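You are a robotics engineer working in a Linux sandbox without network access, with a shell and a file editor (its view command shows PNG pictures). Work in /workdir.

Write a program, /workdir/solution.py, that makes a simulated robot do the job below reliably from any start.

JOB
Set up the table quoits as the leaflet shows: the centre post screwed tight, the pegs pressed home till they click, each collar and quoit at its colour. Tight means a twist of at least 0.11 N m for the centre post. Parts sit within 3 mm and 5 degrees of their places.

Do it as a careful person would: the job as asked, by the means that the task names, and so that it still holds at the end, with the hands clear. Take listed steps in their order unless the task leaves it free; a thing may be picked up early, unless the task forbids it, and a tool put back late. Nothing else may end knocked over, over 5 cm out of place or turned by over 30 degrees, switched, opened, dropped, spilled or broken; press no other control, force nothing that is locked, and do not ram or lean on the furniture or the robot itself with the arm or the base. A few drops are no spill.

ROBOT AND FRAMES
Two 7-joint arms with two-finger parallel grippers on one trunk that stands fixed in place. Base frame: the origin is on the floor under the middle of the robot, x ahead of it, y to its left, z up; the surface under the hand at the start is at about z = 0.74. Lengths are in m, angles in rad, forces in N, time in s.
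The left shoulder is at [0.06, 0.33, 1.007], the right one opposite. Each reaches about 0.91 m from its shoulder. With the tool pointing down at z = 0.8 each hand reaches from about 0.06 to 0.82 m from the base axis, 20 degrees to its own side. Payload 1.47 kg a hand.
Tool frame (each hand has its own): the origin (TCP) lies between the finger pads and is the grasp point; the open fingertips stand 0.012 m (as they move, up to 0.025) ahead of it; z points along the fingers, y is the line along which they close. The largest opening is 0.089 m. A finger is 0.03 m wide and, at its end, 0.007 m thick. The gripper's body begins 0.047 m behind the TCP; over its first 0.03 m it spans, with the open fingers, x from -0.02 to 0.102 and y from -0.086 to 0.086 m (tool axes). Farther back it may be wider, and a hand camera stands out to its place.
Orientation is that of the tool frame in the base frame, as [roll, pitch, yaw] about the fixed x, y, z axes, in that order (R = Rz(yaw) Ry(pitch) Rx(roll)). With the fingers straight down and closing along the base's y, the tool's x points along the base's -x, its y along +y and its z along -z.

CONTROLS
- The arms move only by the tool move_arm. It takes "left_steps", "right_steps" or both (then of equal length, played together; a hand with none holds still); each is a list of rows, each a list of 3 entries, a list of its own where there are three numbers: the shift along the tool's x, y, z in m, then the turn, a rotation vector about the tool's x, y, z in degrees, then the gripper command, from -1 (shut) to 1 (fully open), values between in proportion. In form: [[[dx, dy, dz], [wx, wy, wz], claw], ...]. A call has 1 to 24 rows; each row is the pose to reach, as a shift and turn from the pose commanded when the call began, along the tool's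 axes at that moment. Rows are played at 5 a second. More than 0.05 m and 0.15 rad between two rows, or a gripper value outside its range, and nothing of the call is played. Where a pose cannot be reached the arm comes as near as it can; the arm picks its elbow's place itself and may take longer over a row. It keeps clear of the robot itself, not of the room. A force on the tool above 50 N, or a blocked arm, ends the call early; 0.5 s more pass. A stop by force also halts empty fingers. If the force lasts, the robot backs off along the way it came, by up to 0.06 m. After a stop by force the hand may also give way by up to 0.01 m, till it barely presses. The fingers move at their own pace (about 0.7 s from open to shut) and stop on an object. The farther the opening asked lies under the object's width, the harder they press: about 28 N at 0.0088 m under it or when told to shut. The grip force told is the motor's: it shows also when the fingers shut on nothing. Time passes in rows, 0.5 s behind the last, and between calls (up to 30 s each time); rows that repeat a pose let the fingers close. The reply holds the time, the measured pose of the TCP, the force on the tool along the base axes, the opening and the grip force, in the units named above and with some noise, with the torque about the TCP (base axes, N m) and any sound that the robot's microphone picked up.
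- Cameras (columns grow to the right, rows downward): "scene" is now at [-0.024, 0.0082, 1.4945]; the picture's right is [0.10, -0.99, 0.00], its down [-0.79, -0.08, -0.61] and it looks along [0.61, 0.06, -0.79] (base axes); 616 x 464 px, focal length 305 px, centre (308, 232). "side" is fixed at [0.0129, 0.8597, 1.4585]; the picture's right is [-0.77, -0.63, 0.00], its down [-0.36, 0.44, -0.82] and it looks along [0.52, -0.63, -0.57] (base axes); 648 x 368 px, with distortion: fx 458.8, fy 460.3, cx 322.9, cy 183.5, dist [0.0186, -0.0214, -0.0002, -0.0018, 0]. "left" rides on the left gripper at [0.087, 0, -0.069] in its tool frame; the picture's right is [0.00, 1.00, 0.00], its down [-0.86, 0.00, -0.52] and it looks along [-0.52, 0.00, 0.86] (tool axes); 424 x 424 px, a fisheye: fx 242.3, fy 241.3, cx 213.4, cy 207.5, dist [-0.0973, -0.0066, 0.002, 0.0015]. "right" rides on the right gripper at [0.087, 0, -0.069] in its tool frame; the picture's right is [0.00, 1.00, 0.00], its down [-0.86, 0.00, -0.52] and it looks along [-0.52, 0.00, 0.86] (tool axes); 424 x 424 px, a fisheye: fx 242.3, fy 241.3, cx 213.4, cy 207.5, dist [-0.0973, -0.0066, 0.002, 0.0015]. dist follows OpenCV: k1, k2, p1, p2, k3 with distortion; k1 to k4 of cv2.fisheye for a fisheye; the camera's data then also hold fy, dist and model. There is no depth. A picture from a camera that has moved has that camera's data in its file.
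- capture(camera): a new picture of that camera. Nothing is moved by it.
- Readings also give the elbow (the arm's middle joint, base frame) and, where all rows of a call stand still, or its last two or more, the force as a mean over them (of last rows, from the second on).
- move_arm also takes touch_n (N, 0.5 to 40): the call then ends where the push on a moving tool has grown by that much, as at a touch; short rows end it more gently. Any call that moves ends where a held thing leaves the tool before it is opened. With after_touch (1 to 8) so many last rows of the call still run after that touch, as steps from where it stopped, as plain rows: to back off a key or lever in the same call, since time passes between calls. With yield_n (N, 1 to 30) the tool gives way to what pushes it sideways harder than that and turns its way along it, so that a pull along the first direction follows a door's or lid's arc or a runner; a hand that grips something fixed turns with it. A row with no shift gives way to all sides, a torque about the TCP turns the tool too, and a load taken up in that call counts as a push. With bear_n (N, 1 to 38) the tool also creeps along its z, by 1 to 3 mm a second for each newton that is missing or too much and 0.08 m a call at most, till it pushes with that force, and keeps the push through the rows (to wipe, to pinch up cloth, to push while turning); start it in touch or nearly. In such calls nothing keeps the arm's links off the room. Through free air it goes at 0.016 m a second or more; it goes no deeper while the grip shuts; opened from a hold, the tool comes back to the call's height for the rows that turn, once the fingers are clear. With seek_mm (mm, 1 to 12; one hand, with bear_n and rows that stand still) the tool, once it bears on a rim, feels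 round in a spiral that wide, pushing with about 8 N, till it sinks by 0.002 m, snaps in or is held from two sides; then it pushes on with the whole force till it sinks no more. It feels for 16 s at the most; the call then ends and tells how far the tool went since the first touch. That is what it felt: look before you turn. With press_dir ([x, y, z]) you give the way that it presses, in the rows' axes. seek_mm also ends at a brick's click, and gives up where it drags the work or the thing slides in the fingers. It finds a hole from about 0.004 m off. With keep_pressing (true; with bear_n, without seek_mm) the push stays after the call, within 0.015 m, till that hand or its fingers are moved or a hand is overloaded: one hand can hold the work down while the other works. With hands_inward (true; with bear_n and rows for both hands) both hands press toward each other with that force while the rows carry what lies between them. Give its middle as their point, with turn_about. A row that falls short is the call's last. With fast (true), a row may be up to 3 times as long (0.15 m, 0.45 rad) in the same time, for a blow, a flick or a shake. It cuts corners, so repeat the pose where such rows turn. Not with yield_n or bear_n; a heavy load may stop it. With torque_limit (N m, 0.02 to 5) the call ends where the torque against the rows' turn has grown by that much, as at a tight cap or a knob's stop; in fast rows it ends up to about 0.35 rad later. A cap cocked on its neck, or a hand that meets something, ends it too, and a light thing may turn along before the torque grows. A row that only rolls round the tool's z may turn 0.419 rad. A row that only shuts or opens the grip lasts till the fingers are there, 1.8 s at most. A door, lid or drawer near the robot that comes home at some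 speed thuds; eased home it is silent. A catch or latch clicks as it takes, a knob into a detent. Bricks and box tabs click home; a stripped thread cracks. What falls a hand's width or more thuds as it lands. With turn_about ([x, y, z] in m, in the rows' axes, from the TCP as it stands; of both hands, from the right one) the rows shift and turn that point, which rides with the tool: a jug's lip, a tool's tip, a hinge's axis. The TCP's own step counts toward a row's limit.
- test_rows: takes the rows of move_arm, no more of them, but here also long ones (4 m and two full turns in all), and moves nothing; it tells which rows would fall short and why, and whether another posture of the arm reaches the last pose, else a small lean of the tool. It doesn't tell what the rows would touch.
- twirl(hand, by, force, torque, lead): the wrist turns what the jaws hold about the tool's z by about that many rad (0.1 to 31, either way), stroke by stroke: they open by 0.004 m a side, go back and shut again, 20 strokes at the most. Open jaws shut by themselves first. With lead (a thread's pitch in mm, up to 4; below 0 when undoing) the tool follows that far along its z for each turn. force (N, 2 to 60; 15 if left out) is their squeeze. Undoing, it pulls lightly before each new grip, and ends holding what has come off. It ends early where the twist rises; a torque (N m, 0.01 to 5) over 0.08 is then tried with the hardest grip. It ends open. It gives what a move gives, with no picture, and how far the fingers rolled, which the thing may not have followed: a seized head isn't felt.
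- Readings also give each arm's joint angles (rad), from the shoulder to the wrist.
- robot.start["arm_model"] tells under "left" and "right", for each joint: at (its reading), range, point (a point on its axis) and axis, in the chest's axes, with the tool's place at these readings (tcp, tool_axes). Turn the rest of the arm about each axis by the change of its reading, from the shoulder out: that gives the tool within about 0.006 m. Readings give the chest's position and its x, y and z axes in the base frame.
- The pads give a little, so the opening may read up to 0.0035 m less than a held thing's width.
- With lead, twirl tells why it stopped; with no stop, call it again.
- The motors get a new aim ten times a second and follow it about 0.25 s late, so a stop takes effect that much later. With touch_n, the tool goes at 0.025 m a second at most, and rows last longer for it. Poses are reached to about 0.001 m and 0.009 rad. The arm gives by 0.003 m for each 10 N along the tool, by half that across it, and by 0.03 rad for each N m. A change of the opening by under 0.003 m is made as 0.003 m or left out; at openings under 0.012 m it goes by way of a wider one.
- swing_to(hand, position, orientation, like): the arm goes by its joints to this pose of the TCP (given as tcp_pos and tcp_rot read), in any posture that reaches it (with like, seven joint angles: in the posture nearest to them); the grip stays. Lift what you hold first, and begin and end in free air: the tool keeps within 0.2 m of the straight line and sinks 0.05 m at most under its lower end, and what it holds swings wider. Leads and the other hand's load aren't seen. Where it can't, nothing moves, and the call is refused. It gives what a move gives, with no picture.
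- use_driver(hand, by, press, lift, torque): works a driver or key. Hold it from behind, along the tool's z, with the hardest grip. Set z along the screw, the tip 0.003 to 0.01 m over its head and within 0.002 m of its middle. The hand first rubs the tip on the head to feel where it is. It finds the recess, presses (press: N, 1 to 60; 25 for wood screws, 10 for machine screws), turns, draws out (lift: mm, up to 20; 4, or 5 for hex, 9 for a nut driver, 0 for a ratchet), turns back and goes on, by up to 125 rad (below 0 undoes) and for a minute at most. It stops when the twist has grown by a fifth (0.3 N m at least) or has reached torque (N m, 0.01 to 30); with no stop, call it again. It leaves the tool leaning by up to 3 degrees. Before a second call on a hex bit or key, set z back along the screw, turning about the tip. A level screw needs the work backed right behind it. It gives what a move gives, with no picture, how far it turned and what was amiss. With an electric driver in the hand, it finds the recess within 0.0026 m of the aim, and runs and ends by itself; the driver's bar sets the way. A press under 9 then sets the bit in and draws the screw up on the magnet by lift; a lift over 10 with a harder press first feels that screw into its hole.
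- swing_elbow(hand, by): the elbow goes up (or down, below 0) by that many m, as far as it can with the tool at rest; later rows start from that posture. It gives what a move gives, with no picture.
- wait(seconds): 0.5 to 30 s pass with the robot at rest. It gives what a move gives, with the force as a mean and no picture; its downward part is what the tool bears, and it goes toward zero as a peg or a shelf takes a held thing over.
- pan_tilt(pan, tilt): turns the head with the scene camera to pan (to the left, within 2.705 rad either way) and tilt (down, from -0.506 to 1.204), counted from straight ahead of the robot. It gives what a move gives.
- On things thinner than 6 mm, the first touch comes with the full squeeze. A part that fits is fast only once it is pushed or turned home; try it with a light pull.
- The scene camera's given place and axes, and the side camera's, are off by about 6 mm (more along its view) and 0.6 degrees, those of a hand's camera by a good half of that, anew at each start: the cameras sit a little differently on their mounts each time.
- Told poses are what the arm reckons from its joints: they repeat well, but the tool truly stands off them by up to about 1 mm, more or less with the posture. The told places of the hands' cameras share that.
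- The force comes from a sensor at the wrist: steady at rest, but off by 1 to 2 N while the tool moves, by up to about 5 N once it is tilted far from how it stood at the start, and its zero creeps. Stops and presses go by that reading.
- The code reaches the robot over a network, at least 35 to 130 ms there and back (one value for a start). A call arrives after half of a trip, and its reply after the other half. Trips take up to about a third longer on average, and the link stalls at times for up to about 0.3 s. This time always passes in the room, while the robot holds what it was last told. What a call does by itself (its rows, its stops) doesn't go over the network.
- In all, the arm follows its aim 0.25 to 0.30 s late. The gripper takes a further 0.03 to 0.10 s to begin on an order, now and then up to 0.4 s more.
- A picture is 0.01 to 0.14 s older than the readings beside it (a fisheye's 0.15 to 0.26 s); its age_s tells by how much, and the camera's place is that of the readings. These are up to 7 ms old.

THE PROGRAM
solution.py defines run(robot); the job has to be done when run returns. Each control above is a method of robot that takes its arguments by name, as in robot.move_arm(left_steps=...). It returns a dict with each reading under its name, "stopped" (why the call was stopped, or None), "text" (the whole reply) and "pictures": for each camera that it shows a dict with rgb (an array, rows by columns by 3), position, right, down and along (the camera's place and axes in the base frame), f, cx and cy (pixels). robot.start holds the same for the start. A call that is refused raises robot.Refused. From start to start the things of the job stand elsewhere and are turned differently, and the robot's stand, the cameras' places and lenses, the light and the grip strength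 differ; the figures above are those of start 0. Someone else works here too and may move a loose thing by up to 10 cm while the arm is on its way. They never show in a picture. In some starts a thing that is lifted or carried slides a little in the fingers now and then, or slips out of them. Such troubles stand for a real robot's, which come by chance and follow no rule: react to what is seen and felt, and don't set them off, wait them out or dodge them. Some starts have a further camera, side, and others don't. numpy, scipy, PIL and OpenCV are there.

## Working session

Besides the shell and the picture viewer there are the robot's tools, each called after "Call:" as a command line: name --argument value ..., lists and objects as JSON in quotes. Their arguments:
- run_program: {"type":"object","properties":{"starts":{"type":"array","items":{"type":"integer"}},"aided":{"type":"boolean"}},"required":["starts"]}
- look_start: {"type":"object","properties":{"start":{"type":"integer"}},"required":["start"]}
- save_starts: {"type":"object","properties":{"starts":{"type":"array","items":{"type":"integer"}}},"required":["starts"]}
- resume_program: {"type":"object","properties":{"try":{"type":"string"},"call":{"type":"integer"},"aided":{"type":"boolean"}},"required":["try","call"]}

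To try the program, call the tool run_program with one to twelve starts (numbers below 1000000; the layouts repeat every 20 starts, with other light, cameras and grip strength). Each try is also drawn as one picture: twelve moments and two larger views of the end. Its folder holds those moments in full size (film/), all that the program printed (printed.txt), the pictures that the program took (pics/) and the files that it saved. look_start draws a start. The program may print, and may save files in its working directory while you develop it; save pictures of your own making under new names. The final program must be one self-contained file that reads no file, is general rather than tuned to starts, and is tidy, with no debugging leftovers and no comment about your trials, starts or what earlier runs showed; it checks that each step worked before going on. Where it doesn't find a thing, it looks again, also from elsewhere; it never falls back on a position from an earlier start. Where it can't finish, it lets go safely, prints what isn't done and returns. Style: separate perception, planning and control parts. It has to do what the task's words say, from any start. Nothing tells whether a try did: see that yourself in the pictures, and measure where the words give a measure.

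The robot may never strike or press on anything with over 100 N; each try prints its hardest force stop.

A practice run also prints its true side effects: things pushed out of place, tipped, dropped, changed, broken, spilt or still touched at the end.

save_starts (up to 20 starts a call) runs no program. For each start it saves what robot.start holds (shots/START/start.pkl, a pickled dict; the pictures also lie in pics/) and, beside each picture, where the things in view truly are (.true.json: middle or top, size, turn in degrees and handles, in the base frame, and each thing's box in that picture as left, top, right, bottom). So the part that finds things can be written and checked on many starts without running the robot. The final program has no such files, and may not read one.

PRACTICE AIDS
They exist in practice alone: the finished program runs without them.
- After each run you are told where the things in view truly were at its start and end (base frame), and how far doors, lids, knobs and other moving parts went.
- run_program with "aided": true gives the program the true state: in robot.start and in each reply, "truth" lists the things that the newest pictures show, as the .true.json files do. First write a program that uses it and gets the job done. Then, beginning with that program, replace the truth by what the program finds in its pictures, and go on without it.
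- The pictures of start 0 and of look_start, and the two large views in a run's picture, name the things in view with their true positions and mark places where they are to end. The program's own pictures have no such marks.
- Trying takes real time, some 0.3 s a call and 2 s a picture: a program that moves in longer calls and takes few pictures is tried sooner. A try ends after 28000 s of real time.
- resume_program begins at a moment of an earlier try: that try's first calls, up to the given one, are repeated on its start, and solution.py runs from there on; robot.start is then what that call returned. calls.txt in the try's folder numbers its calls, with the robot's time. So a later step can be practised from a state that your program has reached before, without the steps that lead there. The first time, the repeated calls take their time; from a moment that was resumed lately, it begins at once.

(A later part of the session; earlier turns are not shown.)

```bash
cd /workdir; cat src/20_vision.py
```

```text
# ----------------------------------------------------------------------------
# Perception: pictures, edge fitting and search
# ----------------------------------------------------------------------------

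TABLE_COLOUR = np.array([0.85, 1.0, 0.88], np.float32)
# colour: (middle hue, hue range with full score, with no score, saturation with no score, with full score)
HUES = {"wood": (30, 11, 16, 0.16, 0.32), "round wood": (40, 20, 38, 0.12, 0.24), "table": (135, 45, 70, 0.05, 0.1),
        "yellow": (54, 9, 14, 0.3, 0.5), "red": (-8, 17, 26, 0.25, 0.45),
        "green": (138, 28, 45, 0.24, 0.42), "blue": (222, 20, 35, 0.25, 0.45)}


class Camera:
    """What is learnt about a hand camera: how it sits on its mount, and its colour cast."""

    def __init__(self):
        self.mount = np.eye(4)
        self.table_colour = None

    def balance(self, rgb):
        """The picture scaled so that the table top has its standard colour."""
        pixels = cv2.blur(rgb, (5, 5))[20:290:3, 60:364:3].reshape(-1, 3)
        pixels = pixels[pixels.mean(1) > 35]
        chroma = pixels / pixels.sum(1, keepdims=True)
        if self.table_colour is None:
            greenness = np.where(np.ptp(chroma, axis=1) < 0.11, chroma[:, 1], 0)
            low, high = np.percentile(greenness, (78, 95))
            self.table_colour = np.median(pixels[(greenness >= low) & (greenness <= high)], axis=0)
        for _ in range(3):
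            near = np.linalg.norm((chroma - self.table_colour / self.table_colour.sum()) * (1, 2, 1), axis=1) < 0.025
            if near.mean() > 0.05:
                self.table_colour = np.median(pixels[near], axis=0)
        return rgb * (TABLE_COLOUR / self.table_colour)


class View:
    """A picture of a hand camera, with the hand's pose and opening at the time."""

    def __init__(self, picture, camera, tool, opening):
        self.camera, self.tool, self.opening = camera, tool, opening
        self.told = frame(picture["position"])
        axes = np.column_stack([picture["right"], picture["down"], picture["along"]])
        self.told[:3, :3] = Rotation.from_matrix(axes).as_matrix()
        self.focal = np.array([picture["f"], picture.get("fy", picture["f"])])
        self.centre = np.array([picture["cx"], picture["cy"]])
        self.distortion = np.r_[np.asarray(picture["dist"])[::-1], 1.0]
        self.rgb = camera.balance(np.asarray(picture["rgb"], np.float32))
        self.hsv = cv2.cvtColor(cv2.GaussianBlur(self.rgb, (0, 0), 0.7), cv2.COLOR_RGB2HSV)
        self.scores = {}

    @property
    def pose(self):
        return self.told @ self.camera.mount

    def project(self, points, pose=None):
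        local = apply(inverse(self.pose if pose is None else pose), points)
        radius = np.linalg.norm(local[..., :2], axis=-1, keepdims=True) + 1e-12
        angle = np.minimum(np.arctan2(radius, local[..., 2:]), 1.5)
        return self.centre + self.focal * local[..., :2] / radius * angle * np.polyval(self.distortion, angle ** 2)

    def sees(self, points, spheres=NO_SPHERES):
        """Which points are in the picture and hidden neither by the hand nor by the spheres."""
        pixels = self.project(points)
        seen = (np.linalg.norm(pixels - self.centre, axis=1) < 222) & (abs(pixels - 212) < 205).all(1)
        eye = self.pose[:3, 3]
        origin = apply(inverse(self.tool), eye)
        rays = (points - eye) @ self.tool[:3, :3] + 1e-12
        for low, high in hand_boxes(self.opening)[:13]:
            a, b = (low - 0.0012 - origin) / rays, (high + 0.0012 - origin) / rays
            enter, leave = np.minimum(a, b).max(1), np.maximum(a, b).min(1)
            seen &= ~((enter < leave) & (enter < 1) & (leave > 0))
        if len(spheres):
            centres = spheres[:, :3] - eye
            along = unit(points - eye) @ centres.T
            hit = (centres ** 2).sum(1) - along ** 2 < (spheres[:, 3] + 0.001) ** 2
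            seen &= ~(hit & (along > 0) & (along < np.linalg.norm(points - eye, axis=1)[:, None] - 0.002)).any(1)
        return seen

    def score(self, colour):
        """How much each pixel is of that colour, from 0 to about 1."""
        if colour not in self.scores:
            self.scores[colour] = self._score(colour).astype(np.float32)
        return self.scores[colour]

    def _score(self, colour):
        hue, saturation, value = np.moveaxis(self.hsv, 2, 0)
        if colour == "light":
            return np.log(value + 0.05)
        if colour == "grey":
            return ramp(saturation, 0.3, 0.18) * (1 - self.score("table"))
        if colour == "white":
            return self.score("grey") * ramp(value, 0.75, 1.1)
        if colour == "white edge":
            return self.score("grey") * np.clip(np.log(value / 0.35 + 1e-6), 0, 1.5)
        middle, full, none, pale, vivid = HUES[colour]
        score = ramp(abs((hue - middle + 180) % 360 - 180), none, full) * ramp(saturation, pale, vivid)
        if colour == "table":
            score = score * ramp(saturation, 0.42, 0.3)
        return score * (ramp(value, 0.2, 0.35) if colour == "blue" else ramp(value, 0.08, 0.16))


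def sample(image, pixels):
    pixels = pixels.astype(np.float32)
    return cv2.remap(image, pixels[..., 0], pixels[..., 1], cv2.INTER_LINEAR)


class Edges:
    """Where one view shows a shape's edges, sought within reach pixels of where they are expected."""

    def __init__(self, view, shape, pose, reach, spheres):
        self.view = view
        groups = shape.edges(apply(inverse(pose), view.pose[:3, 3]))
        colours = np.concatenate([[group[0]] * len(group[1]) for group in groups])
        points, tangents, outward = (np.vstack([group[i] for group in groups]) for i in (1, 2, 3))
        seen = view.sees(apply(pose, points), spheres)
        self.expected = int(seen.sum())
        colours, points, tangents, outward = colours[seen], points[seen], tangents[seen], outward[seen]
        pixels = view.project(apply(pose, points))
        normals = unit(view.project(apply(pose, points + 1e-4 * tangents)) - pixels) @ np.array([[0, 1], [-1, 0]])
        away = view.project(apply(pose, points + 1e-4 * unit(outward))) - pixels
        normals *= np.sign((away * normals).sum(1, keepdims=True))
        offsets, found = self._search(colours, pixels, normals, reach) if self.expected else (np.zeros(0), seen[seen])
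        self.points, self.normals = points[found], normals[found]
        self.targets = (pixels + offsets[:, None] * normals)[found]

    def _search(self, colours, pixels, normals, reach):
        steps = np.arange(-reach - 4, reach + 4.01, 0.5)
        lines = pixels[:, None] + steps[:, None] * normals[:, None]
        profile = np.zeros(lines.shape[:2], np.float32)
        for colour in set(colours):
            profile[colours == colour] = sample(self.view.score("white edge" if colour == "white" else colour), lines[colours == colour])
        fall = cv2.filter2D(profile, -1, np.array([[1, 1, 1, 1, 0.5, 0, -0.5, -1, -1, -1, -1]]) / 4.5)
        rgb = sample(self.view.rgb, lines)
        # Gloss hides the colour of round wood, so there any sharp change counts too.
        change = cv2.filter2D(np.log(rgb + 0.1), -1, np.array([[1, 1, 1, 0, -1, -1, -1]]) / 3)
        change = np.minimum(np.linalg.norm(change, axis=2), 0.4) * (colours == "round wood")[:, None]
        strength = (0.7 * fall + 1.5 * change) * (abs(steps) <= reach)
        best = np.clip(np.argmax(strength * (1 - 0.3 * (steps / reach) ** 2), axis=1), 8, len(steps) - 9)
        rows = np.arange(len(best))
        window = rgb[rows[:, None], best[:, None] + np.arange(-5, 6)]
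        contrast = window[:, :2].mean(1) - window[:, -2:].mean(1)
        slope = np.maximum(((window[:, :-2] - window[:, 2:]) * contrast[:, None]).sum(2), 0) ** 3 + 1e-15
        return steps[best] + slope @ np.arange(-2, 2.01, 0.5) / slope.sum(1), strength[rows, best] > 0.21

    def errors(self, pose, camera=None):
        return ((self.view.project(apply(pose, self.points), camera) - self.targets) * self.normals).sum(1)


def solve(errors, start, spread, scale):
    """Robust least squares of pixel errors; each unknown is held to zero within its spread."""
    x, spread = np.array(start, float), np.asarray(spread, float)
    for _ in range(4):
        now = errors(x)
        jacobian = np.column_stack([(errors(x + step) - now) / 1e-6 for step in 1e-6 * np.eye(len(x))]) * spread
        weights = 1 / (1 + (now / scale) ** 2) ** 2
        normal = (jacobian.T * weights) @ jacobian + np.eye(len(x))
        x -= spread * np.linalg.solve(normal, (jacobian.T * weights) @ now + x / spread)
    return x


class Fit:
    """The pose near a guess at which a shape's edges match the views.

    spread tells how far the guess may be off along and about its own axes.
    A seventh unknown takes up the blur that makes a thing look fatter or thinner.
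    match is the share of the edge points in sight that the views confirm.
    """

    def __init__(self, shape, guess, views, spread, spheres=NO_SPHERES, reach=8):
        x = np.zeros(7)
        spread = np.r_[np.maximum(spread, 1e-6), 0.2]

        def pose(x):
            return guess @ frame(x[:3], x[3:6])

        def errors(x):
            return np.concatenate([e.errors(pose(x)) for e in edges]) + x[6]

        for width in (reach, 0.7 * reach, 0.45 * reach, 2.5, 2):
            width = max(2, round(width))
            edges = [Edges(view, shape, pose(x), width, spheres) for view in views]
            x = solve(errors, x, spread, 0.6 * width)
        self.pose = pose(x)
        self.confirmed = int((abs(errors(x)) < 1.3).sum())
        self.expected = sum(e.expected for e in edges)
        self.match = self.confirmed / max(self.expected, 25)


def flat(shift, turn=0.0, height=0.0, lean=0.0):
    """The spread of a guess for a thing that lies or stands."""
    return np.array([shift, shift, height, lean, lean, turn])


def calibrate(views, shape, guess):
    """Find how a camera sits on its mount from views of one level thing; gives the thing's pose and the match."""
    camera = views[0].camera
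    start = camera.mount
    spread = np.r_[[0.003] * 3, [0.007] * 3, 0.02, 0.02, 0.1, [0.0003] * 3 * len(views)]

    def pose(x):
        return guess @ frame((x[6], x[7], 0), (0, 0, x[8]))

    def errors(x):
        mount = start @ frame(x[:3], x[3:6])
        return np.concatenate([e.errors(pose(x), shifted(e.view.told @ mount, slip))
                               for e, slip in zip(edges, x[9:].reshape(-1, 3))])

    x = np.zeros(len(spread))
    own = [Fit(shape, guess, [view], flat(0.01, 0.05, 0.004, 0.01), reach=14).pose for view in views]
    for reach, scale in ((3, 30.0), (3, 3.0), (3, 1.0)):
        edges = [Edges(view, shape, near, reach, NO_SPHERES) for view, near in zip(views, own)]
        x = solve(errors, x, spread, scale)
    match = (abs(errors(x)) < 1.2).sum() / max(sum(e.expected for e in edges), 1)
    return start @ frame(x[:3], x[3:6]), pose(x), match


class Plan:
    """The table as the views show it from straight above."""
    cell = 0.0025
    corner = np.array([0.30, -0.80])
    size = (280, 680)

    def __init__(self, views):
        self.views = views
        self.cells = np.stack(np.indices(self.size), axis=-1) * self.cell + self.corner
        self.lookups = {}
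        self.bare = self.score("table", TABLE) > 0.5
        top = self.filled(np.vstack(self.patches(self.bare, 0.004) or [self.cells.reshape(-1, 2)]))
        grey = (self.score("grey", TRAY) > 0.5) & top
        # The leaflet stands up, so in the table's plane it seems to reach far back.
        self.leaflet = next((patch for patch in self.patches(grey, 0.012) if patch[:, 0].max() > 0.95), None)
        self.field = top if self.leaflet is None else top & ~self.filled(self.leaflet, 0.01)
        self.trays = self.patches(grey & self.field, 0.02, bridge=0.06)

    def _lookup(self, z):
        if z not in self.lookups:
            points = np.dstack([self.cells, np.full(self.size, z)])
            coarse = points[::2, ::2]
            self.lookups[z] = []
            for view in self.views:
                rays = coarse.reshape(-1, 3) - view.pose[:3, 3]
                weight = view.sees(coarse.reshape(-1, 3)) * (unit(rays)[:, 2] < -0.5) / (rays ** 2).sum(1) ** 2
                weight = weight.reshape(coarse.shape[:2]).repeat(2, 0).repeat(2, 1).astype(np.float32)
                self.lookups[z].append((view.project(points), weight))
        return self.lookups[z]

    def layers(self, colour, z):
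        """For each view: the colour's score at that height, and how well the view shows each cell."""
        return [(sample(view.score(colour), pixels), weight) for view, (pixels, weight) in zip(self.views, self._lookup(z))]

    def score(self, colour, z):
        layers = self.layers(colour, z)
        return sum(score * weight for score, weight in layers) / (sum(weight for _, weight in layers) + 1e-6)

    def filled(self, points, margin=0.0):
        """The cells within a margin of the convex hull of some points."""
        cells = np.round((points - self.corner) / self.cell).astype(np.int32)[:, ::-1]
        mask = cv2.fillConvexPoly(np.zeros(self.size, np.uint8), cv2.convexHull(cells.copy()), 1)
        return cv2.distanceTransform(1 - mask, cv2.DIST_L2, 3) * self.cell <= margin

    def peaks(self, score, least, count, apart):
        score = score * self.field
        for _ in range(count):
            cell = np.unravel_index(np.argmax(score), score.shape)
            if score[cell] < least:
                return
            yield cell
            score[np.linalg.norm(self.cells - self.cells[cell], axis=-1) < apart] = -1

    def lying(self, shape, count=4):
        """Likely poses of a thing that lies flat, the best first."""
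        z = TRAY + 0.009
        scores = {colour: self.score(colour, z) for colour, _, _ in shape.stencil}
        radius = int(max(np.linalg.norm(points, axis=1).max() for _, _, points in shape.stencil) / self.cell) + 2
        best, best_yaw = np.full(self.size, -1.0), np.zeros(self.size)
        for yaw in shape.yaws:
            kernels = {colour: np.zeros((2 * radius + 1,) * 2, np.float32) for colour in scores}
            for colour, weight, points in shape.stencil:
                cells = np.round(points @ frame(turn=yaw * UP)[:2, :2].T / self.cell).astype(int) + radius
                np.add.at(kernels[colour], tuple(cells.T), weight / len(points))
            total = sum(cv2.filter2D(scores[colour], -1, kernels[colour], borderType=cv2.BORDER_CONSTANT) for colour in scores)
            best_yaw[total > best] = yaw
            best = np.maximum(best, total)
        best = cv2.GaussianBlur(best, (0, 0), 0.8)
        return [frame((*self.cells[cell], TRAY + shape.height / 2 - 0.002), best_yaw[cell] * UP)
                for cell in self.peaks(best, 0.2, count, 0.025)]

    def standing(self, count=10):
        """Likely places of upright sticks: wood at every height in every view, and none round the tip."""
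        layers = [layer for z in (RACK + 0.02, RACK + 0.04, RACK + 0.056) for layer in self.layers("round wood", z)]
        seen = sum((weight > 0).astype(np.float32) for _, weight in layers)
        doubt = sum((1 - score) * (weight > 0) for score, weight in layers) / np.maximum(seen, 1)
        ring = cv2.circle(np.zeros((13, 13), np.float32), (6, 6), 6, 1)
        free = np.max([cv2.filter2D((1 - score) * (weight > 0), -1, ring / ring.sum()) * score
                       for score, weight in layers[-len(self.views):]], axis=0)
        likely = cv2.GaussianBlur(np.exp(-8 * doubt) * free ** 2 * (seen >= 6), (0, 0), 1.0)
        return [self.cells[cell] for cell in self.peaks(likely, 0.05, count, 0.022)]

    def patches(self, mask, least_area, bridge=0.0):
        """The cells of each large patch of a mask, as points, with gaps up to bridge closed."""
        mask = cv2.morphologyEx(mask.astype(np.uint8), cv2.MORPH_OPEN, np.ones((5, 5), np.uint8))
        mask = cv2.morphologyEx(mask, cv2.MORPH_CLOSE, np.ones((int(bridge / self.cell) | 1,) * 2, np.uint8))
        count, labels, stats, _ = cv2.connectedComponentsWithStats(mask)
        order = sorted(range(1, count), key=lambda i: -stats[i, cv2.CC_STAT_AREA])
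        return [self.cells[labels == i] for i in order if stats[i, cv2.CC_STAT_AREA] * self.cell ** 2 > least_area]
```

```bash
cd /workdir; cat src/30_scene.py
```

```text
# ----------------------------------------------------------------------------
# Perception: what is where
# ----------------------------------------------------------------------------

class Part:
    """A part of the kit. seat is its pose on the cross, once it has been put there."""

    def __init__(self, name, shape):
        self.name, self.shape = name, shape
        self.pose = None
        self.seat = None
        self.held = False
        self.views = []            # the views that show it where it now is
        self.missed = []           # the hand's poses at grasps that failed

    @property
    def spheres(self):
        return carried(self.pose, self.shape.spheres)


class Scene:
    def __init__(self):
        self.cross = Part("lower bar", Cross(LOWER_BAR, None))
        self.upper = Part("upper bar", UPPER_BAR)
        self.post = Part("centre post", POST)
        self.pegs = [Part("peg", PEG) for _ in range(4)]
        self.collars = {colour: Part(colour + " collar", Collar(colour)) for colour in SEATS}
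        self.quoits = {colour: Part(colour + " quoit", Quoit(colour)) for colour in SEATS}
        self.parts = [self.upper, self.post, *self.pegs, *self.collars.values(), *self.quoits.values()]
        self.leaflet = NO_SPHERES
        self.rack = NO_SPHERES
        self.trays = np.zeros(Plan.size, bool)
        self.bare = np.zeros(Plan.size, bool)

    def loose(self, parts=None):
        return [part for part in parts or self.parts if part.seat is None and not part.held]

    def spheres(self, *left_out):
        """Everything known that stands on the table or is held, but for the parts named."""
        parts = [part for part in [self.cross, *self.parts] if part.pose is not None and part not in left_out]
        return np.vstack([self.leaflet, self.rack] + [part.spheres for part in parts])

    def hiding(self, *left_out):
        """The spheres that may hide a thing from a camera above the table."""
        return self.spheres(*left_out)[len(self.leaflet):]

    @staticmethod
    def _at(raster, points):
        cells = np.round((np.asarray(points)[:, :2] - Plan.corner) / Plan.cell).astype(int)
        return raster[tuple(np.clip(cells, 0, np.array(Plan.size) - 1).T)]

    def floor(self, points):
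        return np.where(self._at(self.trays, points), TRAY, TABLE)

    def is_bare(self, points):
        return self._at(self.bare, points).all()

    def move_cross(self, pose):
        self.cross.pose = pose
        for part in self.parts:
            if part.seat is not None:
                part.pose = pose @ part.seat

    def fix(self, part, seat):
        part.seat, part.held, part.views = seat, False, []
        part.pose = self.cross.pose @ seat
        if part is self.upper:
            self.cross.shape = Cross(LOWER_BAR, UPPER_BAR)

    def read_surroundings(self, plan):
        """Map the trays, the bare table top and the leaflet."""
        self.bare = plan.bare
        self.trays = np.zeros(Plan.size, bool)
        for patch in plan.trays:
            self.trays |= plan.filled(cv2.boxPoints(cv2.minAreaRect(patch.astype(np.float32))), 0.009)
        if plan.leaflet is not None:
            hull = cv2.convexHull(plan.leaflet.astype(np.float32))[:, 0]
            corners = np.column_stack([hull, np.full(len(hull), TABLE)])
            # Its foot is the line of support, facing the robot, along which the outline runs longest.
            feet = []
            for yaw in np.radians(np.arange(-35, 36)):
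                local = apply(frame(turn=-yaw * UP), corners)
                front = local[local[:, 0] < local[:, 0].min() + 0.012]
                feet.append((np.ptp(front[:, 1]) - 5 * np.ptp(front[:, 0]), yaw, front))
            _, yaw, front = max(feet, key=lambda foot: foot[0])
            sheet = grid([0], front[:, 1].mean() + np.arange(-0.23, 0.24, 0.02), np.arange(0, 0.3, 0.02))
            sheet[:, 0] = 0.3 * sheet[:, 2] + front[:, 0].min() + 0.012
            self.leaflet = balls(apply(frame(TABLE * UP, yaw * UP), sheet), 0.012)

    def track_cross(self, views, reach=8):
        """Update the cross from views that show it about where it was."""
        spheres = self.hiding(self.cross, *[self.upper] * (self.upper.seat is not None))
        fit = Fit(self.cross.shape, self.cross.pose, views, flat(0.01, 0.05, 0.0003), spheres, reach)
        if fit.match < 0.5 or fit.confirmed < 40:
            return False
        self.move_cross(shifted(fit.pose, (DECK - Bar.height / 2 - fit.pose[2, 3]) * UP))
        return True

    def find_cross(self, plan):
        known = self.cross.pose
        for guess in plan.lying(self.cross.shape):
            self.move_cross(shifted(guess, (DECK - Bar.height / 2 - guess[2, 3]) * UP))
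            if self.track_cross(nearest_views(plan.views, guess, 1), reach=10):
                return True
        self.cross.pose = known
        if known is not None:
            self.move_cross(known)
        return False

    def fit_loose(self, part, guess, views, reach=8):
        """Fit a loose part; None where the views do not bear it out."""
        if isinstance(part.shape, Stick):
            spread, least = flat(0.008, 0, 0.0005, 0.004), 0.5
        elif isinstance(part.shape, Bar):
            spread, least = np.array([0.01, 0.01, 0.005, 0.15, 0.04, 0.05]), 0.5
        else:
            spread, least = flat(0.008, 0, 0.005, 0.15), 0.6
        spheres = self.hiding(part)
        fit = Fit(part.shape, guess, views, spread, spheres, reach)
        if not isinstance(part.shape, Stick) and lean_of(fit.pose) < 0.2:
            # Most things lie level; clear of a tray's edge it takes strong evidence to think otherwise.
            floors = self.floor(carried(fit.pose, part.shape.spheres))
            even = np.ptp(floors) == 0
            height = min((TABLE, TRAY), key=lambda floor: abs(floor + part.shape.height / 2 - fit.pose[2, 3]))
            level = frame((*fit.pose[:2, 3], (floors[0] if even else height) + part.shape.height / 2), yaw_of(fit.pose) * UP)
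            lying = Fit(part.shape, level, views, flat(0.008, spread[5]), spheres, 4)
            if lying.match > fit.match - (0.15 if even else 0.04):
                fit = lying
        plausible = TABLE < fit.pose[2, 3] < RACK + 0.005 + part.shape.height / 2 and lean_of(fit.pose) < 0.8
        return fit if plausible and fit.match >= least else None

    def fit_seated(self, part, views):
        """Fit a part about its seat on the cross."""
        spread = flat(0.004, 0.02 * (part is self.upper), 0.003, 0.08)
        return Fit(part.shape, part.pose, views, spread, self.hiding(part, *[self.cross] * (part is self.upper)), 6)

    def track(self, part, view):
        """Update a loose part from a new view; False where it is no longer about where it was."""
        alone = self.fit_loose(part, part.pose, [view])
        if alone is None:
            return False
        views = nearest_views(part.views, part.pose, 2) + [view]
        joint = self.fit_loose(part, alone.pose, views, reach=4)
        if joint and distance(joint.pose, alone.pose) < 0.004 and joint.match > 0.8 * alone.match:
            part.pose, part.views = joint.pose, views
        else:
            part.pose, part.views = alone.pose, [view]
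        return True

    def find_lying(self, part, plan):
        for guess in plan.lying(part.shape):
            views = nearest_views(plan.views, guess, 2)
            fit = self.fit_loose(part, guess, views)
            if fit:
                part.pose, part.views = fit.pose, views
                return

    def find_sticks(self, plan):
        wanted = self.loose([self.post, *self.pegs])
        fitted = [part.pose[:2, 3] for part in (self.post, *self.pegs) if part.seat is not None]
        places = [place for place in plan.standing() if all(np.linalg.norm(place - other) > 0.03 for other in fitted)]
        kinds = {part.shape: part for part in wanted}
        found = []
        for place in places:
            for shape, part in kinds.items():
                guess = frame((*place, (RACK - TENON if shape is PEG else TRAY) + shape.height / 2))
                views = nearest_views(plan.views, guess, 4)
                fit = self.fit_loose(part, guess, views, reach=9)
                if fit and fit.match > 0.62:
                    found.append((fit.match, shape, fit.pose, views))
        for _, shape, pose, views in sorted(found, key=lambda entry: -entry[0]):
            taken = any(part.pose is not None and distance(part.pose, pose) < 0.015 for part in wanted)
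            free = [part for part in wanted if part.shape is shape and part.pose is None]
            if free and not taken:
                free[0].pose, free[0].views = pose, views
        row = np.array([peg.pose[:3, 3] for peg in self.loose(self.pegs) if peg.pose is not None])
        if len(row) == len(self.pegs):
            along = np.linalg.svd(row - row.mean(0))[2][0]
            rack = frame((*row.mean(0)[:2], RACK - 0.004), np.arctan2(along[1], along[0]) * UP)
            self.rack = carried(rack, balls(grid(np.linspace(-0.096, 0.096, 28), np.linspace(-0.011, 0.011, 4), [0]), 0.004))

    def find_parts(self, plan):
        """Forget where the loose parts were, and find them anew."""
        for part in self.loose():
            part.pose, part.views = None, []
        if self.loose([self.post, *self.pegs]):
            self.find_sticks(plan)
        for part in self.loose():
            if not isinstance(part.shape, Stick):
                self.find_lying(part, plan)


def nearest_views(views, pose, count):
    """The views that show a place best."""
    points = pose[:3, 3] + circle(0.02, count=8)
    return sorted(views, key=lambda view: distance(view.pose, pose) / (view.sees(points).mean() + 0.01))[:count]
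```

```bash
cd /workdir; cat src/40_plan.py src/50_control.py
```

```text
# ----------------------------------------------------------------------------
# Planning: reach, clearance, grips and routes
# ----------------------------------------------------------------------------

FINGERS_DOWN = np.diag([1.0, -1.0, -1.0, 1.0])
HEADINGS = np.radians(np.arange(0, 360, 10))
TILTS = np.radians([0, 8, 14, 20, 27, 34])
UPPER_ARM, FOREARM = 0.298, 0.351
LONGEST_STRETCH = 0.644
OVERHEAD = DECK + POST.height + 0.014      # nothing of the kit stands higher than this


def hand_pose(position, heading, tilt=0.0):
    """Fingers down with the camera toward the heading, and the fingertips tilted that way too."""
    return frame(position, heading * UP) @ frame(turn=(0, -tilt, 0)) @ FINGERS_DOWN


def bearing(hand, position):
    offset = position - SHOULDER[hand]
    return np.arctan2(offset[1], offset[0])


def coordinates(pose, near):
    """A hand's pose as position, heading (the one next to near) and tilt vector."""
    tilt = turn_between(-UP, pose[:3, 2])
    return np.r_[pose[:3, 3], near + wrap(yaw_of(frame(turn=-tilt) @ pose) - near), tilt[:2]]


def from_coordinates(values):
    return frame(values[:3], (*values[4:], 0)) @ hand_pose((0, 0, 0), values[3])


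def posture(hand, pose):
    """How an arm reaches a pose with its elbow up: the wrist's distance, and the twist and bend of the wrist."""
    axis = pose[:3, 2]
    flange = pose[:3, 3] - 0.247 * axis - SHOULDER[hand]
    outward = unit(flange - axis * (flange @ axis))
    wrist = flange - 0.076 * outward
    stretch = np.linalg.norm(wrist)
    dip = np.arccos(np.clip((stretch ** 2 + FOREARM ** 2 - UPPER_ARM ** 2) / (2 * stretch * FOREARM), -1, 1)) + 0.223
    forearm = Rotation.from_rotvec(dip * unit(np.cross(UP, wrist))).apply(wrist / stretch)
    bend = np.arccos(np.clip(forearm @ axis, -1, 1)) * (1 if axis[2] < forearm[2] or axis @ unit(wrist * (1, 1, 0)) < 0.5 else -1)
    return stretch, np.arccos(np.clip(outward @ pose[:3, 0], -1, 1)), bend


def strain(hand, pose):
    """How awkward a pose is for an arm; infinite where it is out of reach or the wrist might flip over."""
    stretch, twist, bend = posture(hand, pose)
    if stretch > LONGEST_STRETCH or twist > 2.6 or bend < 0.35 or pose[0, 3] < 0.25:
        return np.inf
    return 1.5 * ramp(stretch, 0.61, LONGEST_STRETCH) ** 2 + 0.05 * twist ** 2 + ramp(twist, 2.0, 2.6) + ramp(bend, 0.65, 0.35)


def clearance(pose, opening, spheres):
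    """The least gap between the hand and the spheres, up to 0.05 m."""
    local = (spheres[:, :3] - pose[:3, 3]) @ pose[:3, :3]
    gap = 0.05
    for low, high in hand_boxes(opening):
        outside = np.maximum(np.maximum(low - local, local - high), 0)
        gap = min(gap, (np.sqrt((outside ** 2).sum(1)) - spheres[:, 3]).min(initial=gap))
    return gap


def around(spheres, position, radius):
    return spheres[np.linalg.norm(spheres[:, :2] - position[:2], axis=1) < radius]


def crowding(gap, wanted):
    return np.inf if gap < 0.0012 else 3 * ramp(gap, wanted, 0) ** 2


def floor_gap(scene, pose, width, opening):
    """How far the fingertips stay above the table or tray while they close."""
    tips = np.vstack([grid((-0.016, 0, 0.016), np.outer((-1, 1), (gap / 2, gap / 2 + 0.008)).ravel(), [fingertip(gap)])
                      for gap in (width, opening)])
    points = apply(pose, tips)
    return (points[:, 2] - scene.floor(points)).min()


def hand_on(shape, heading, tilt, setback=0.0):
    """The hand's pose in the frame of a part that it grips."""
    turned = hand_pose((0, 0, 0), heading, tilt)
    if isinstance(shape, Stick):
        return frame((0, 0, shape.height / 2 - 0.021)) @ turned @ frame((0, 0, -0.006))
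    # A flat part is taken as low as the lowest corner of the pads allows.
    depth = shape.height / 2 - 0.001
    behind = min(0.015, max(depth * np.tan(np.pi / 4 - tilt), 0.0012 / np.tan(tilt + 1e-6))) + setback
    corner = (-behind * np.cos(heading), -behind * np.sin(heading), -depth)
    return frame(corner) @ turned @ frame((0.015, 0, -fingertip(shape.width)))


class Grasp:
    def __init__(self, hand, on_part, opening, cost, skewed=False):
        self.hand, self.on_part, self.opening, self.cost, self.skewed = hand, on_part, opening, cost, skewed


def grasps(scene, part, hand, tilt, skew=0.0):
    """The ways of a hand to take a part at that tilt, the best first.

    With skew the pads lean against the part's sides: good enough to fetch it nearer.
    """
    shape = part.shape
    spheres = around(scene.spheres(part), part.pose[:3, 3], 0.3)
    if isinstance(shape, Bar):
        ways = itertools.product((0, np.pi), (0.041, 0.05, 0.06))
    else:
        ways = itertools.product(HEADINGS, [0.0])
    found = []
    for heading, setback in ways:
        pose = part.pose @ hand_on(shape, heading, tilt, setback)
        grip_point = frame((0, 0, fingertip(shape.width) - 0.008))
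        pose = pose @ grip_point @ frame(turn=(skew, 0, 0)) @ inverse(grip_point)
        cost = max(strain(hand, pose), strain(hand, shifted(pose, 0.05 * UP))) + 20 * setback + 8 * abs(skew)
        if not np.isfinite(cost):
            continue
        for play in (0.012, 0.007):
            opening = shape.width + play
            rise = max(0.0, 0.0008 - floor_gap(scene, pose, shape.width, opening))
            raised = shifted(pose, rise * UP)
            gap = min(clearance(shifted(raised, up * UP), opening, spheres) for up in (0, 0.03))
            total = cost + crowding(gap, 0.012) + 4 * rise / 0.003 + 60 * (0.012 - play)
            if np.isfinite(total) and rise < shape.height / 2 - 0.002:
                found.append(Grasp(hand, inverse(part.pose) @ raised, opening, total, skew != 0))
    return sorted(found, key=lambda grasp: grasp.cost)


class Placing:
    """How a held part goes to its target: turned by spin about its axis, and let go drop above it."""

    def __init__(self, spin, drop, cost):
        self.spin, self.drop, self.cost = spin, drop, cost


def placing(scene, part, hand, on_part, target, spins=None):
    """The best way to bring a part that is held so to a target pose; None if there is none."""
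    shape = part.shape
    spheres = around(scene.spheres(part), target[:3, 3], 0.3)
    threaded = isinstance(shape, (Collar, Quoit))
    if spins is None:
        spins = [0.0] if isinstance(shape, Bar) else HEADINGS
    best = None
    for spin in spins:
        pose = target @ frame(turn=spin * UP) @ on_part
        cost = max(strain(hand, pose), strain(hand, shifted(pose, (0.1 if threaded else 0.04) * UP)))
        if not np.isfinite(cost) or (best and cost > best.cost):
            continue
        # A tall stick meets the palm before the ring is down, and the ring slides the rest.
        for drop in np.arange(0, 0.027, 0.002) if threaded else [0.0]:
            low = shifted(pose, drop * UP)
            gap = clearance(low, shape.width + 0.01, spheres[spheres[:, 2] > DECK] if threaded else spheres)
            if gap > 0.0025:
                gap = min(gap, clearance(shifted(low, 0.03 * UP), shape.width + 0.01, spheres))
                leaflet = clearance(low, shape.width + 0.01, scene.leaflet)
                total = cost + crowding(gap, 0.008) + crowding(leaflet, 0.035) + 100 * drop
                if np.isfinite(total) and (best is None or total < best.cost):
                    best = Placing(spin, drop, total)
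                if gap > 0.004:
                    break
    return best


def transfer(scene, part, target, hands=HANDS, tilts=TILTS, skews=(0.0,), spins=None):
    """The best grasp from which a part can be brought to a target pose; None if there is none."""
    best, least = None, np.inf
    for tilt, hand, skew in itertools.product(tilts, hands, skews):
        if 3 * tilt > least:
            break
        options = grasps(scene, part, hand, tilt, skew)
        for grasp in options:
            grasp.cost += sum(2.0 for failed in part.missed if np.allclose(failed[:3, :3], (part.pose @ grasp.on_part)[:3, :3], atol=0.3))
        for grasp in sorted(options, key=lambda grasp: grasp.cost)[:12 if isinstance(part.shape, Bar) else 1]:
            if grasp.cost + 3 * tilt < least:
                way = placing(scene, part, hand, grasp.on_part, target, spins)
                if way and grasp.cost + way.cost + 3 * tilt < least:
                    best, least = grasp, grasp.cost + way.cost + 3 * tilt
    return best


def fingertip_pose(scene, part, point):
    """The hand, and its pose, that best presses down on a point of a part with the shut fingertips."""
    spheres = around(scene.spheres(part), point, 0.3)
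    options = []
    for hand, heading, tilt in itertools.product(HANDS, HEADINGS, TILTS):
        pose = hand_pose(point, heading, tilt) @ frame((0.004, 0, -fingertip(0.0)))
        cost = strain(hand, shifted(pose, 0.025 * UP)) + 3 * tilt
        if np.isfinite(cost):
            options.append((cost + crowding(clearance(pose, 0.0, spheres), 0.02), hand, pose))
    return min(options, key=lambda option: option[0])[1:]


def resting_places(scene, part):
    """Poses on the bare table, near the robot's middle, where a part can be put down and taken again."""
    long = isinstance(part.shape, Bar)
    footprint = grid(np.arange(-0.14, 0.141, 0.01), (-0.03, 0, 0.03)) if long else \
        np.vstack([circle(radius)[:, :2] for radius in (0.015, 0.03, 0.045)])
    footprint = np.column_stack([footprint, np.zeros(len(footprint))])
    spheres = scene.spheres(part)
    places = []
    for x, y, yaw in itertools.product(np.arange(0.4, 0.8, 0.015), np.arange(-0.3, 0.7, 0.015),
                                       np.radians([-90, -45, 0, 45, 90]) if long else [0.0]):
        pose = frame((x, y, TABLE + part.shape.height / 2), yaw * UP)
        points = apply(pose, footprint)
        if scene.is_bare(points):
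            gap = np.linalg.norm(points[::3, None, :2] - around(spheres, pose[:3, 3], 0.25)[:, :2], axis=2).min(initial=0.04)
            if gap > 0.012:
                places.append((np.hypot(x - 0.5, y - scene.cross.pose[1, 3] / 2) - 3 * gap, pose))
    return [pose for _, pose in sorted(places, key=lambda entry: entry[0])]


def within_reach(hand, pose):
    """The pose, drawn back toward the shoulder as far as the arm needs."""
    for _ in range(40):
        if posture(hand, pose)[0] < LONGEST_STRETCH - 0.002:
            break
        pose = shifted(pose, 0.005 * unit((SHOULDER[hand] - pose[:3, 3]) * (1, 1, 0)))
    return pose


def viewpoint(scene, hand, point, height, heading, tilt):
    """A free pose with the camera at that height, looking at a point; None if there is none."""
    turned = hand_pose((0, 0, 0), heading, tilt)
    along = turned[:3, :3] @ CAMERA_ALONG
    pose = within_reach(hand, shifted(turned, point + along * (height - point[2]) / along[2] - turned[:3, :3] @ CAMERA_AT))
    free = np.isfinite(strain(hand, pose)) and clearance(pose, FULL_OPENING, scene.spheres()) > 0.015
    return pose if free else None


def lowest_point(pose, opening, load):
    tips = apply(pose, grid((-0.015, 0.015), (-opening / 2, opening / 2), [fingertip(opening)]))
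    held = carried(pose, load)
    return min(tips[:, 2].min(), (held[:, 2] - held[:, 3]).min(initial=np.inf))


def route(hand, start, goal, opening, spheres, load=NO_SPHERES):
    """Waypoints, as coordinates, that lead up, across and down to the goal; load is in the tool frame."""
    goal = coordinates(goal, bearing(hand, goal[:3, 3]))

    def is_free(a, b):
        count = int(max(np.linalg.norm((b - a)[:3]) / 0.015, abs(b - a)[3:].max() / 0.12)) + 2
        for values in np.linspace(a, b, count):
            pose = from_coordinates(values)
            near = around(spheres, values, 0.25)
            held = carried(pose, load[::1 + len(load) // 40])
            gaps = np.linalg.norm(held[:, None, :3] - near[:, :3], axis=2) - held[:, 3:] - near[:, 3]
            if min(clearance(pose, opening, near), gaps.min(initial=1)) < 0.01:
                return False
        return True

    def raised(end, rise, back):
        pose = from_coordinates(end)
        rise += max(0.0, OVERHEAD - lowest_point(pose, opening, load))
        return np.r_[within_reach(hand, shifted(pose, (-back, 0, rise)))[:3, 3], end[3:]]

    for rise, back in ((0, 0), (0.02, 0), (0.04, 0), (0.02, 0.05), (0.06, 0.1), (0.12, 0.2)):
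        middle = [raised(start, rise, 0), raised(start, rise, back), raised(goal, rise, back), raised(goal, rise, 0)]
        if all(is_free(a, b) for a, b in zip(middle, middle[1:])):
            return middle + [goal]
    raise Setback("there is no free way for the %s hand" % hand)

# ----------------------------------------------------------------------------
# Control: one arm with its hand and camera
# ----------------------------------------------------------------------------

class Link:
    """The robot, its latest readings, and how many clicks it has heard."""

    def __init__(self, robot):
        self.robot = robot
        self.readings = robot.start
        self.clicks = 0

    def call(self, control, **arguments):
        try:
            reply = getattr(self.robot, control)(**arguments)
        except self.robot.Refused as refusal:
            raise Setback("%s was refused: %s" % (control, refusal))
        if "left_tcp_pos" in reply:
            self.readings = reply
        for line in reply["text"].splitlines():
            self.clicks += line.startswith("heard") and ("snap" in line or "click" in line)
        return reply


class Arm:
    def __init__(self, link, hand):
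        self.link, self.hand = link, hand
        self.camera = Camera()
        self.aim = self.pose           # the commanded pose, which the robot does not tell
        self.asked = self.opening
        self.part = None
        self.on_part = None            # the hand's pose in the frame of the held part

    def reading(self, name):
        return np.array(self.link.readings["%s_%s" % (self.hand, name)])

    @property
    def pose(self):
        pose = frame(self.reading("tcp_pos"))
        pose[:3, :3] = Rotation.from_euler("xyz", self.reading("tcp_rot")).as_matrix()
        return pose

    @property
    def opening(self):
        return float(self.reading("gripper_width"))

    @property
    def force(self):
        return self.reading("force")

    @property
    def coordinates(self):
        wrist = self.reading("joint angles")[6] * (1 if self.hand == "left" else -1)
        return coordinates(self.aim, bearing(self.hand, self.aim[:3, 3]) + wrist)

    @property
    def held_pose(self):
        return self.pose @ inverse(self.on_part)

    def _play(self, rows, **options):
        """Play rows of (shift, turn) in the tool's axes; gives why the call stopped, or None."""
        claw = float(np.clip(2 * self.asked / FULL_OPENING - 1, -1, 1))
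        steps = [[[float(v) for v in shift], [float(v) for v in np.degrees(turn)], claw] for shift, turn in rows]
        stopped = self.link.call("move_arm", **{self.hand + "_steps": steps}, **options)["stopped"]
        self.aim = self.pose if stopped else self.aim @ frame(*rows[-1])
        if self.part is not None:
            self.part.pose = self.held_pose
            if self.opening < self.part.shape.width - 0.008:
                lost, _ = self.part, self.forget_part()
                lost.pose = None
                raise Setback("the %s left the fingers" % lost.name)
        return stopped

    def _rows(self, poses):
        steps = [inverse(self.aim) @ pose for pose in poses]
        return [(step[:3, 3], Rotation.from_matrix(step[:3, :3]).as_rotvec()) for step in steps]

    def forget_part(self):
        if self.part is not None:
            self.part.held, self.part.views = False, []
        self.part = self.on_part = None

    def follow(self, waypoints):
        """Go through free air by waypoints given as coordinates, and come to rest."""
        stride = 0.025 if self.part else 0.04
        poses, here = [], self.coordinates
        for there in waypoints:
            span = max(np.linalg.norm((there - here)[:3]) / stride, np.linalg.norm((there - here)[3:]) / 0.125)
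            if span > 0.02 or there is waypoints[-1]:
                count = int(np.ceil(span)) + 1
                shares = np.interp(np.arange(1, count + 1), (0, 1, count - 1, count), (0, 0.5, count - 1.5, count - 1)) / (count - 1) \
                    if count > 2 else np.arange(1, count + 1) / count
                poses += [from_coordinates(here + share * (there - here)) for share in shares]
                here = there
        poses += poses[-1:] * 2
        for first in range(0, len(poses), 24):
            stopped = self._play(self._rows(poses[first:first + 24]))
            if stopped:
                raise Setback("the %s arm was stopped: %s" % (self.hand, stopped))
        off = inverse(self.aim) @ self.pose
        turn = Rotation.from_matrix(off[:3, :3]).as_rotvec()
        if np.linalg.norm(off[:3, 3]) > 0.005 or np.linalg.norm(turn) > 0.04:
            self.aim = self.pose
            raise Setback("the %s arm fell short by %.3f m" % (self.hand, np.linalg.norm(off[:3, 3])))
        self.aim = self.aim @ frame(0.25 * off[:3, 3], 0.25 * turn)

    def move(self, pose):
        self.follow([coordinates(pose, self.coordinates[3])])

    def trim(self, pose, tolerance=0.0005):
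        """Come as near to a pose close by as the joints' steps allow."""
        for _ in range(3):
            error = pose[:3, 3] - self.pose[:3, 3]
            turn = Rotation.from_matrix(pose[:3, :3] @ self.pose[:3, :3].T).magnitude()
            if np.linalg.norm(error[:2]) < tolerance and abs(error[2]) < 0.002 and turn < 0.012:
                return
            self.move(pose)

    def feel(self, pose, force):
        """Go slowly to a pose; True where something was touched on the way."""
        here, there = self.coordinates, coordinates(pose, self.coordinates[3])
        count = int(np.clip(max(np.linalg.norm((there - here)[:3]) / 0.004, abs(there - here)[3:].max() / 0.05), 1, 21)) + 1
        poses = [from_coordinates(values) for values in np.linspace(here, there, count + 1)[1:]]
        return self._play(self._rows(poses + poses[-1:] * 2), touch_n=force) is not None

    def step(self, shift=(0, 0, 0), roll=0.0):
        """A small step of the commanded pose, also under load; the forces are read at rest after it."""
        self._play([(self.aim[:3, :3].T @ shift, (0, 0, roll))] * 3)

    def _downward(self):
        return [float(v) for v in self.aim[:3, :3].T @ -UP]

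    def seek(self, radius_mm, force):
        """Bear down and feel round for a hole."""
        self._play([((0, 0, 0), (0, 0, 0))] * 5, bear_n=force, seek_mm=radius_mm, press_dir=self._downward())
        self.aim = self.pose

    def roll(self, angle, **options):
        """Turn the tool about its own axis; True where the twist ended the turn."""
        count = int(np.ceil(abs(angle) / (0.2 if "torque_limit" in options else 0.4)))
        return self._play([((0, 0, 0), (0, 0, angle * i / count)) for i in range(1, count + 1)], **options) is not None

    def unwind(self, joints):
        """Bring the arm back near these joint angles, with the hand ending where it is."""
        if abs(self.reading("joint angles") - joints).max() > 1.3:
            self.link.call("swing_to", hand=self.hand, like=list(joints), position=self.reading("tcp_pos").tolist(),
                           orientation=self.reading("tcp_rot").tolist())
            self.aim = self.pose

    def set_opening(self, opening):
        self.asked = min(opening, FULL_OPENING)
        self._play([((0, 0, 0), (0, 0, 0))])

    def bear(self, force):
        """Push straight down with about that force; with 0, take a push back."""
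        for _ in range(12):
            excess = self.force - force * UP
            if abs(excess[2]) < 2:
                break
            self.step(np.clip(excess * (0.0003, 0.0003, 0.0007), -0.006, 0.008))

    def grip(self, part):
        """Shut the fingers on a part, which they centre and square up between them."""
        self.set_opening(0.0)
        if not -0.005 < self.opening - part.shape.width < 0.003:
            raise Setback("the fingers shut to %.4f m on the %s" % (self.opening, part.name))
        held = inverse(self.pose) @ part.pose
        axis = unit(held[:3, 2] * (1, 0, 1))
        across = np.array([0.0, np.sign(held[1, 1]) if isinstance(part.shape, Bar) else 1.0, 0.0])
        held[:3] = np.column_stack([np.cross(across, axis), across, axis, held[:3, 3] * (1, 0, 1)])
        self.part, self.on_part, part.held = part, inverse(held), True

    def release(self, opening):
        self.forget_part()
        self.set_opening(opening)

    def look(self):
        picture = self.link.call("capture", camera=self.hand)["pictures"][self.hand]
        return View(picture, self.camera, self.pose, self.opening)
```

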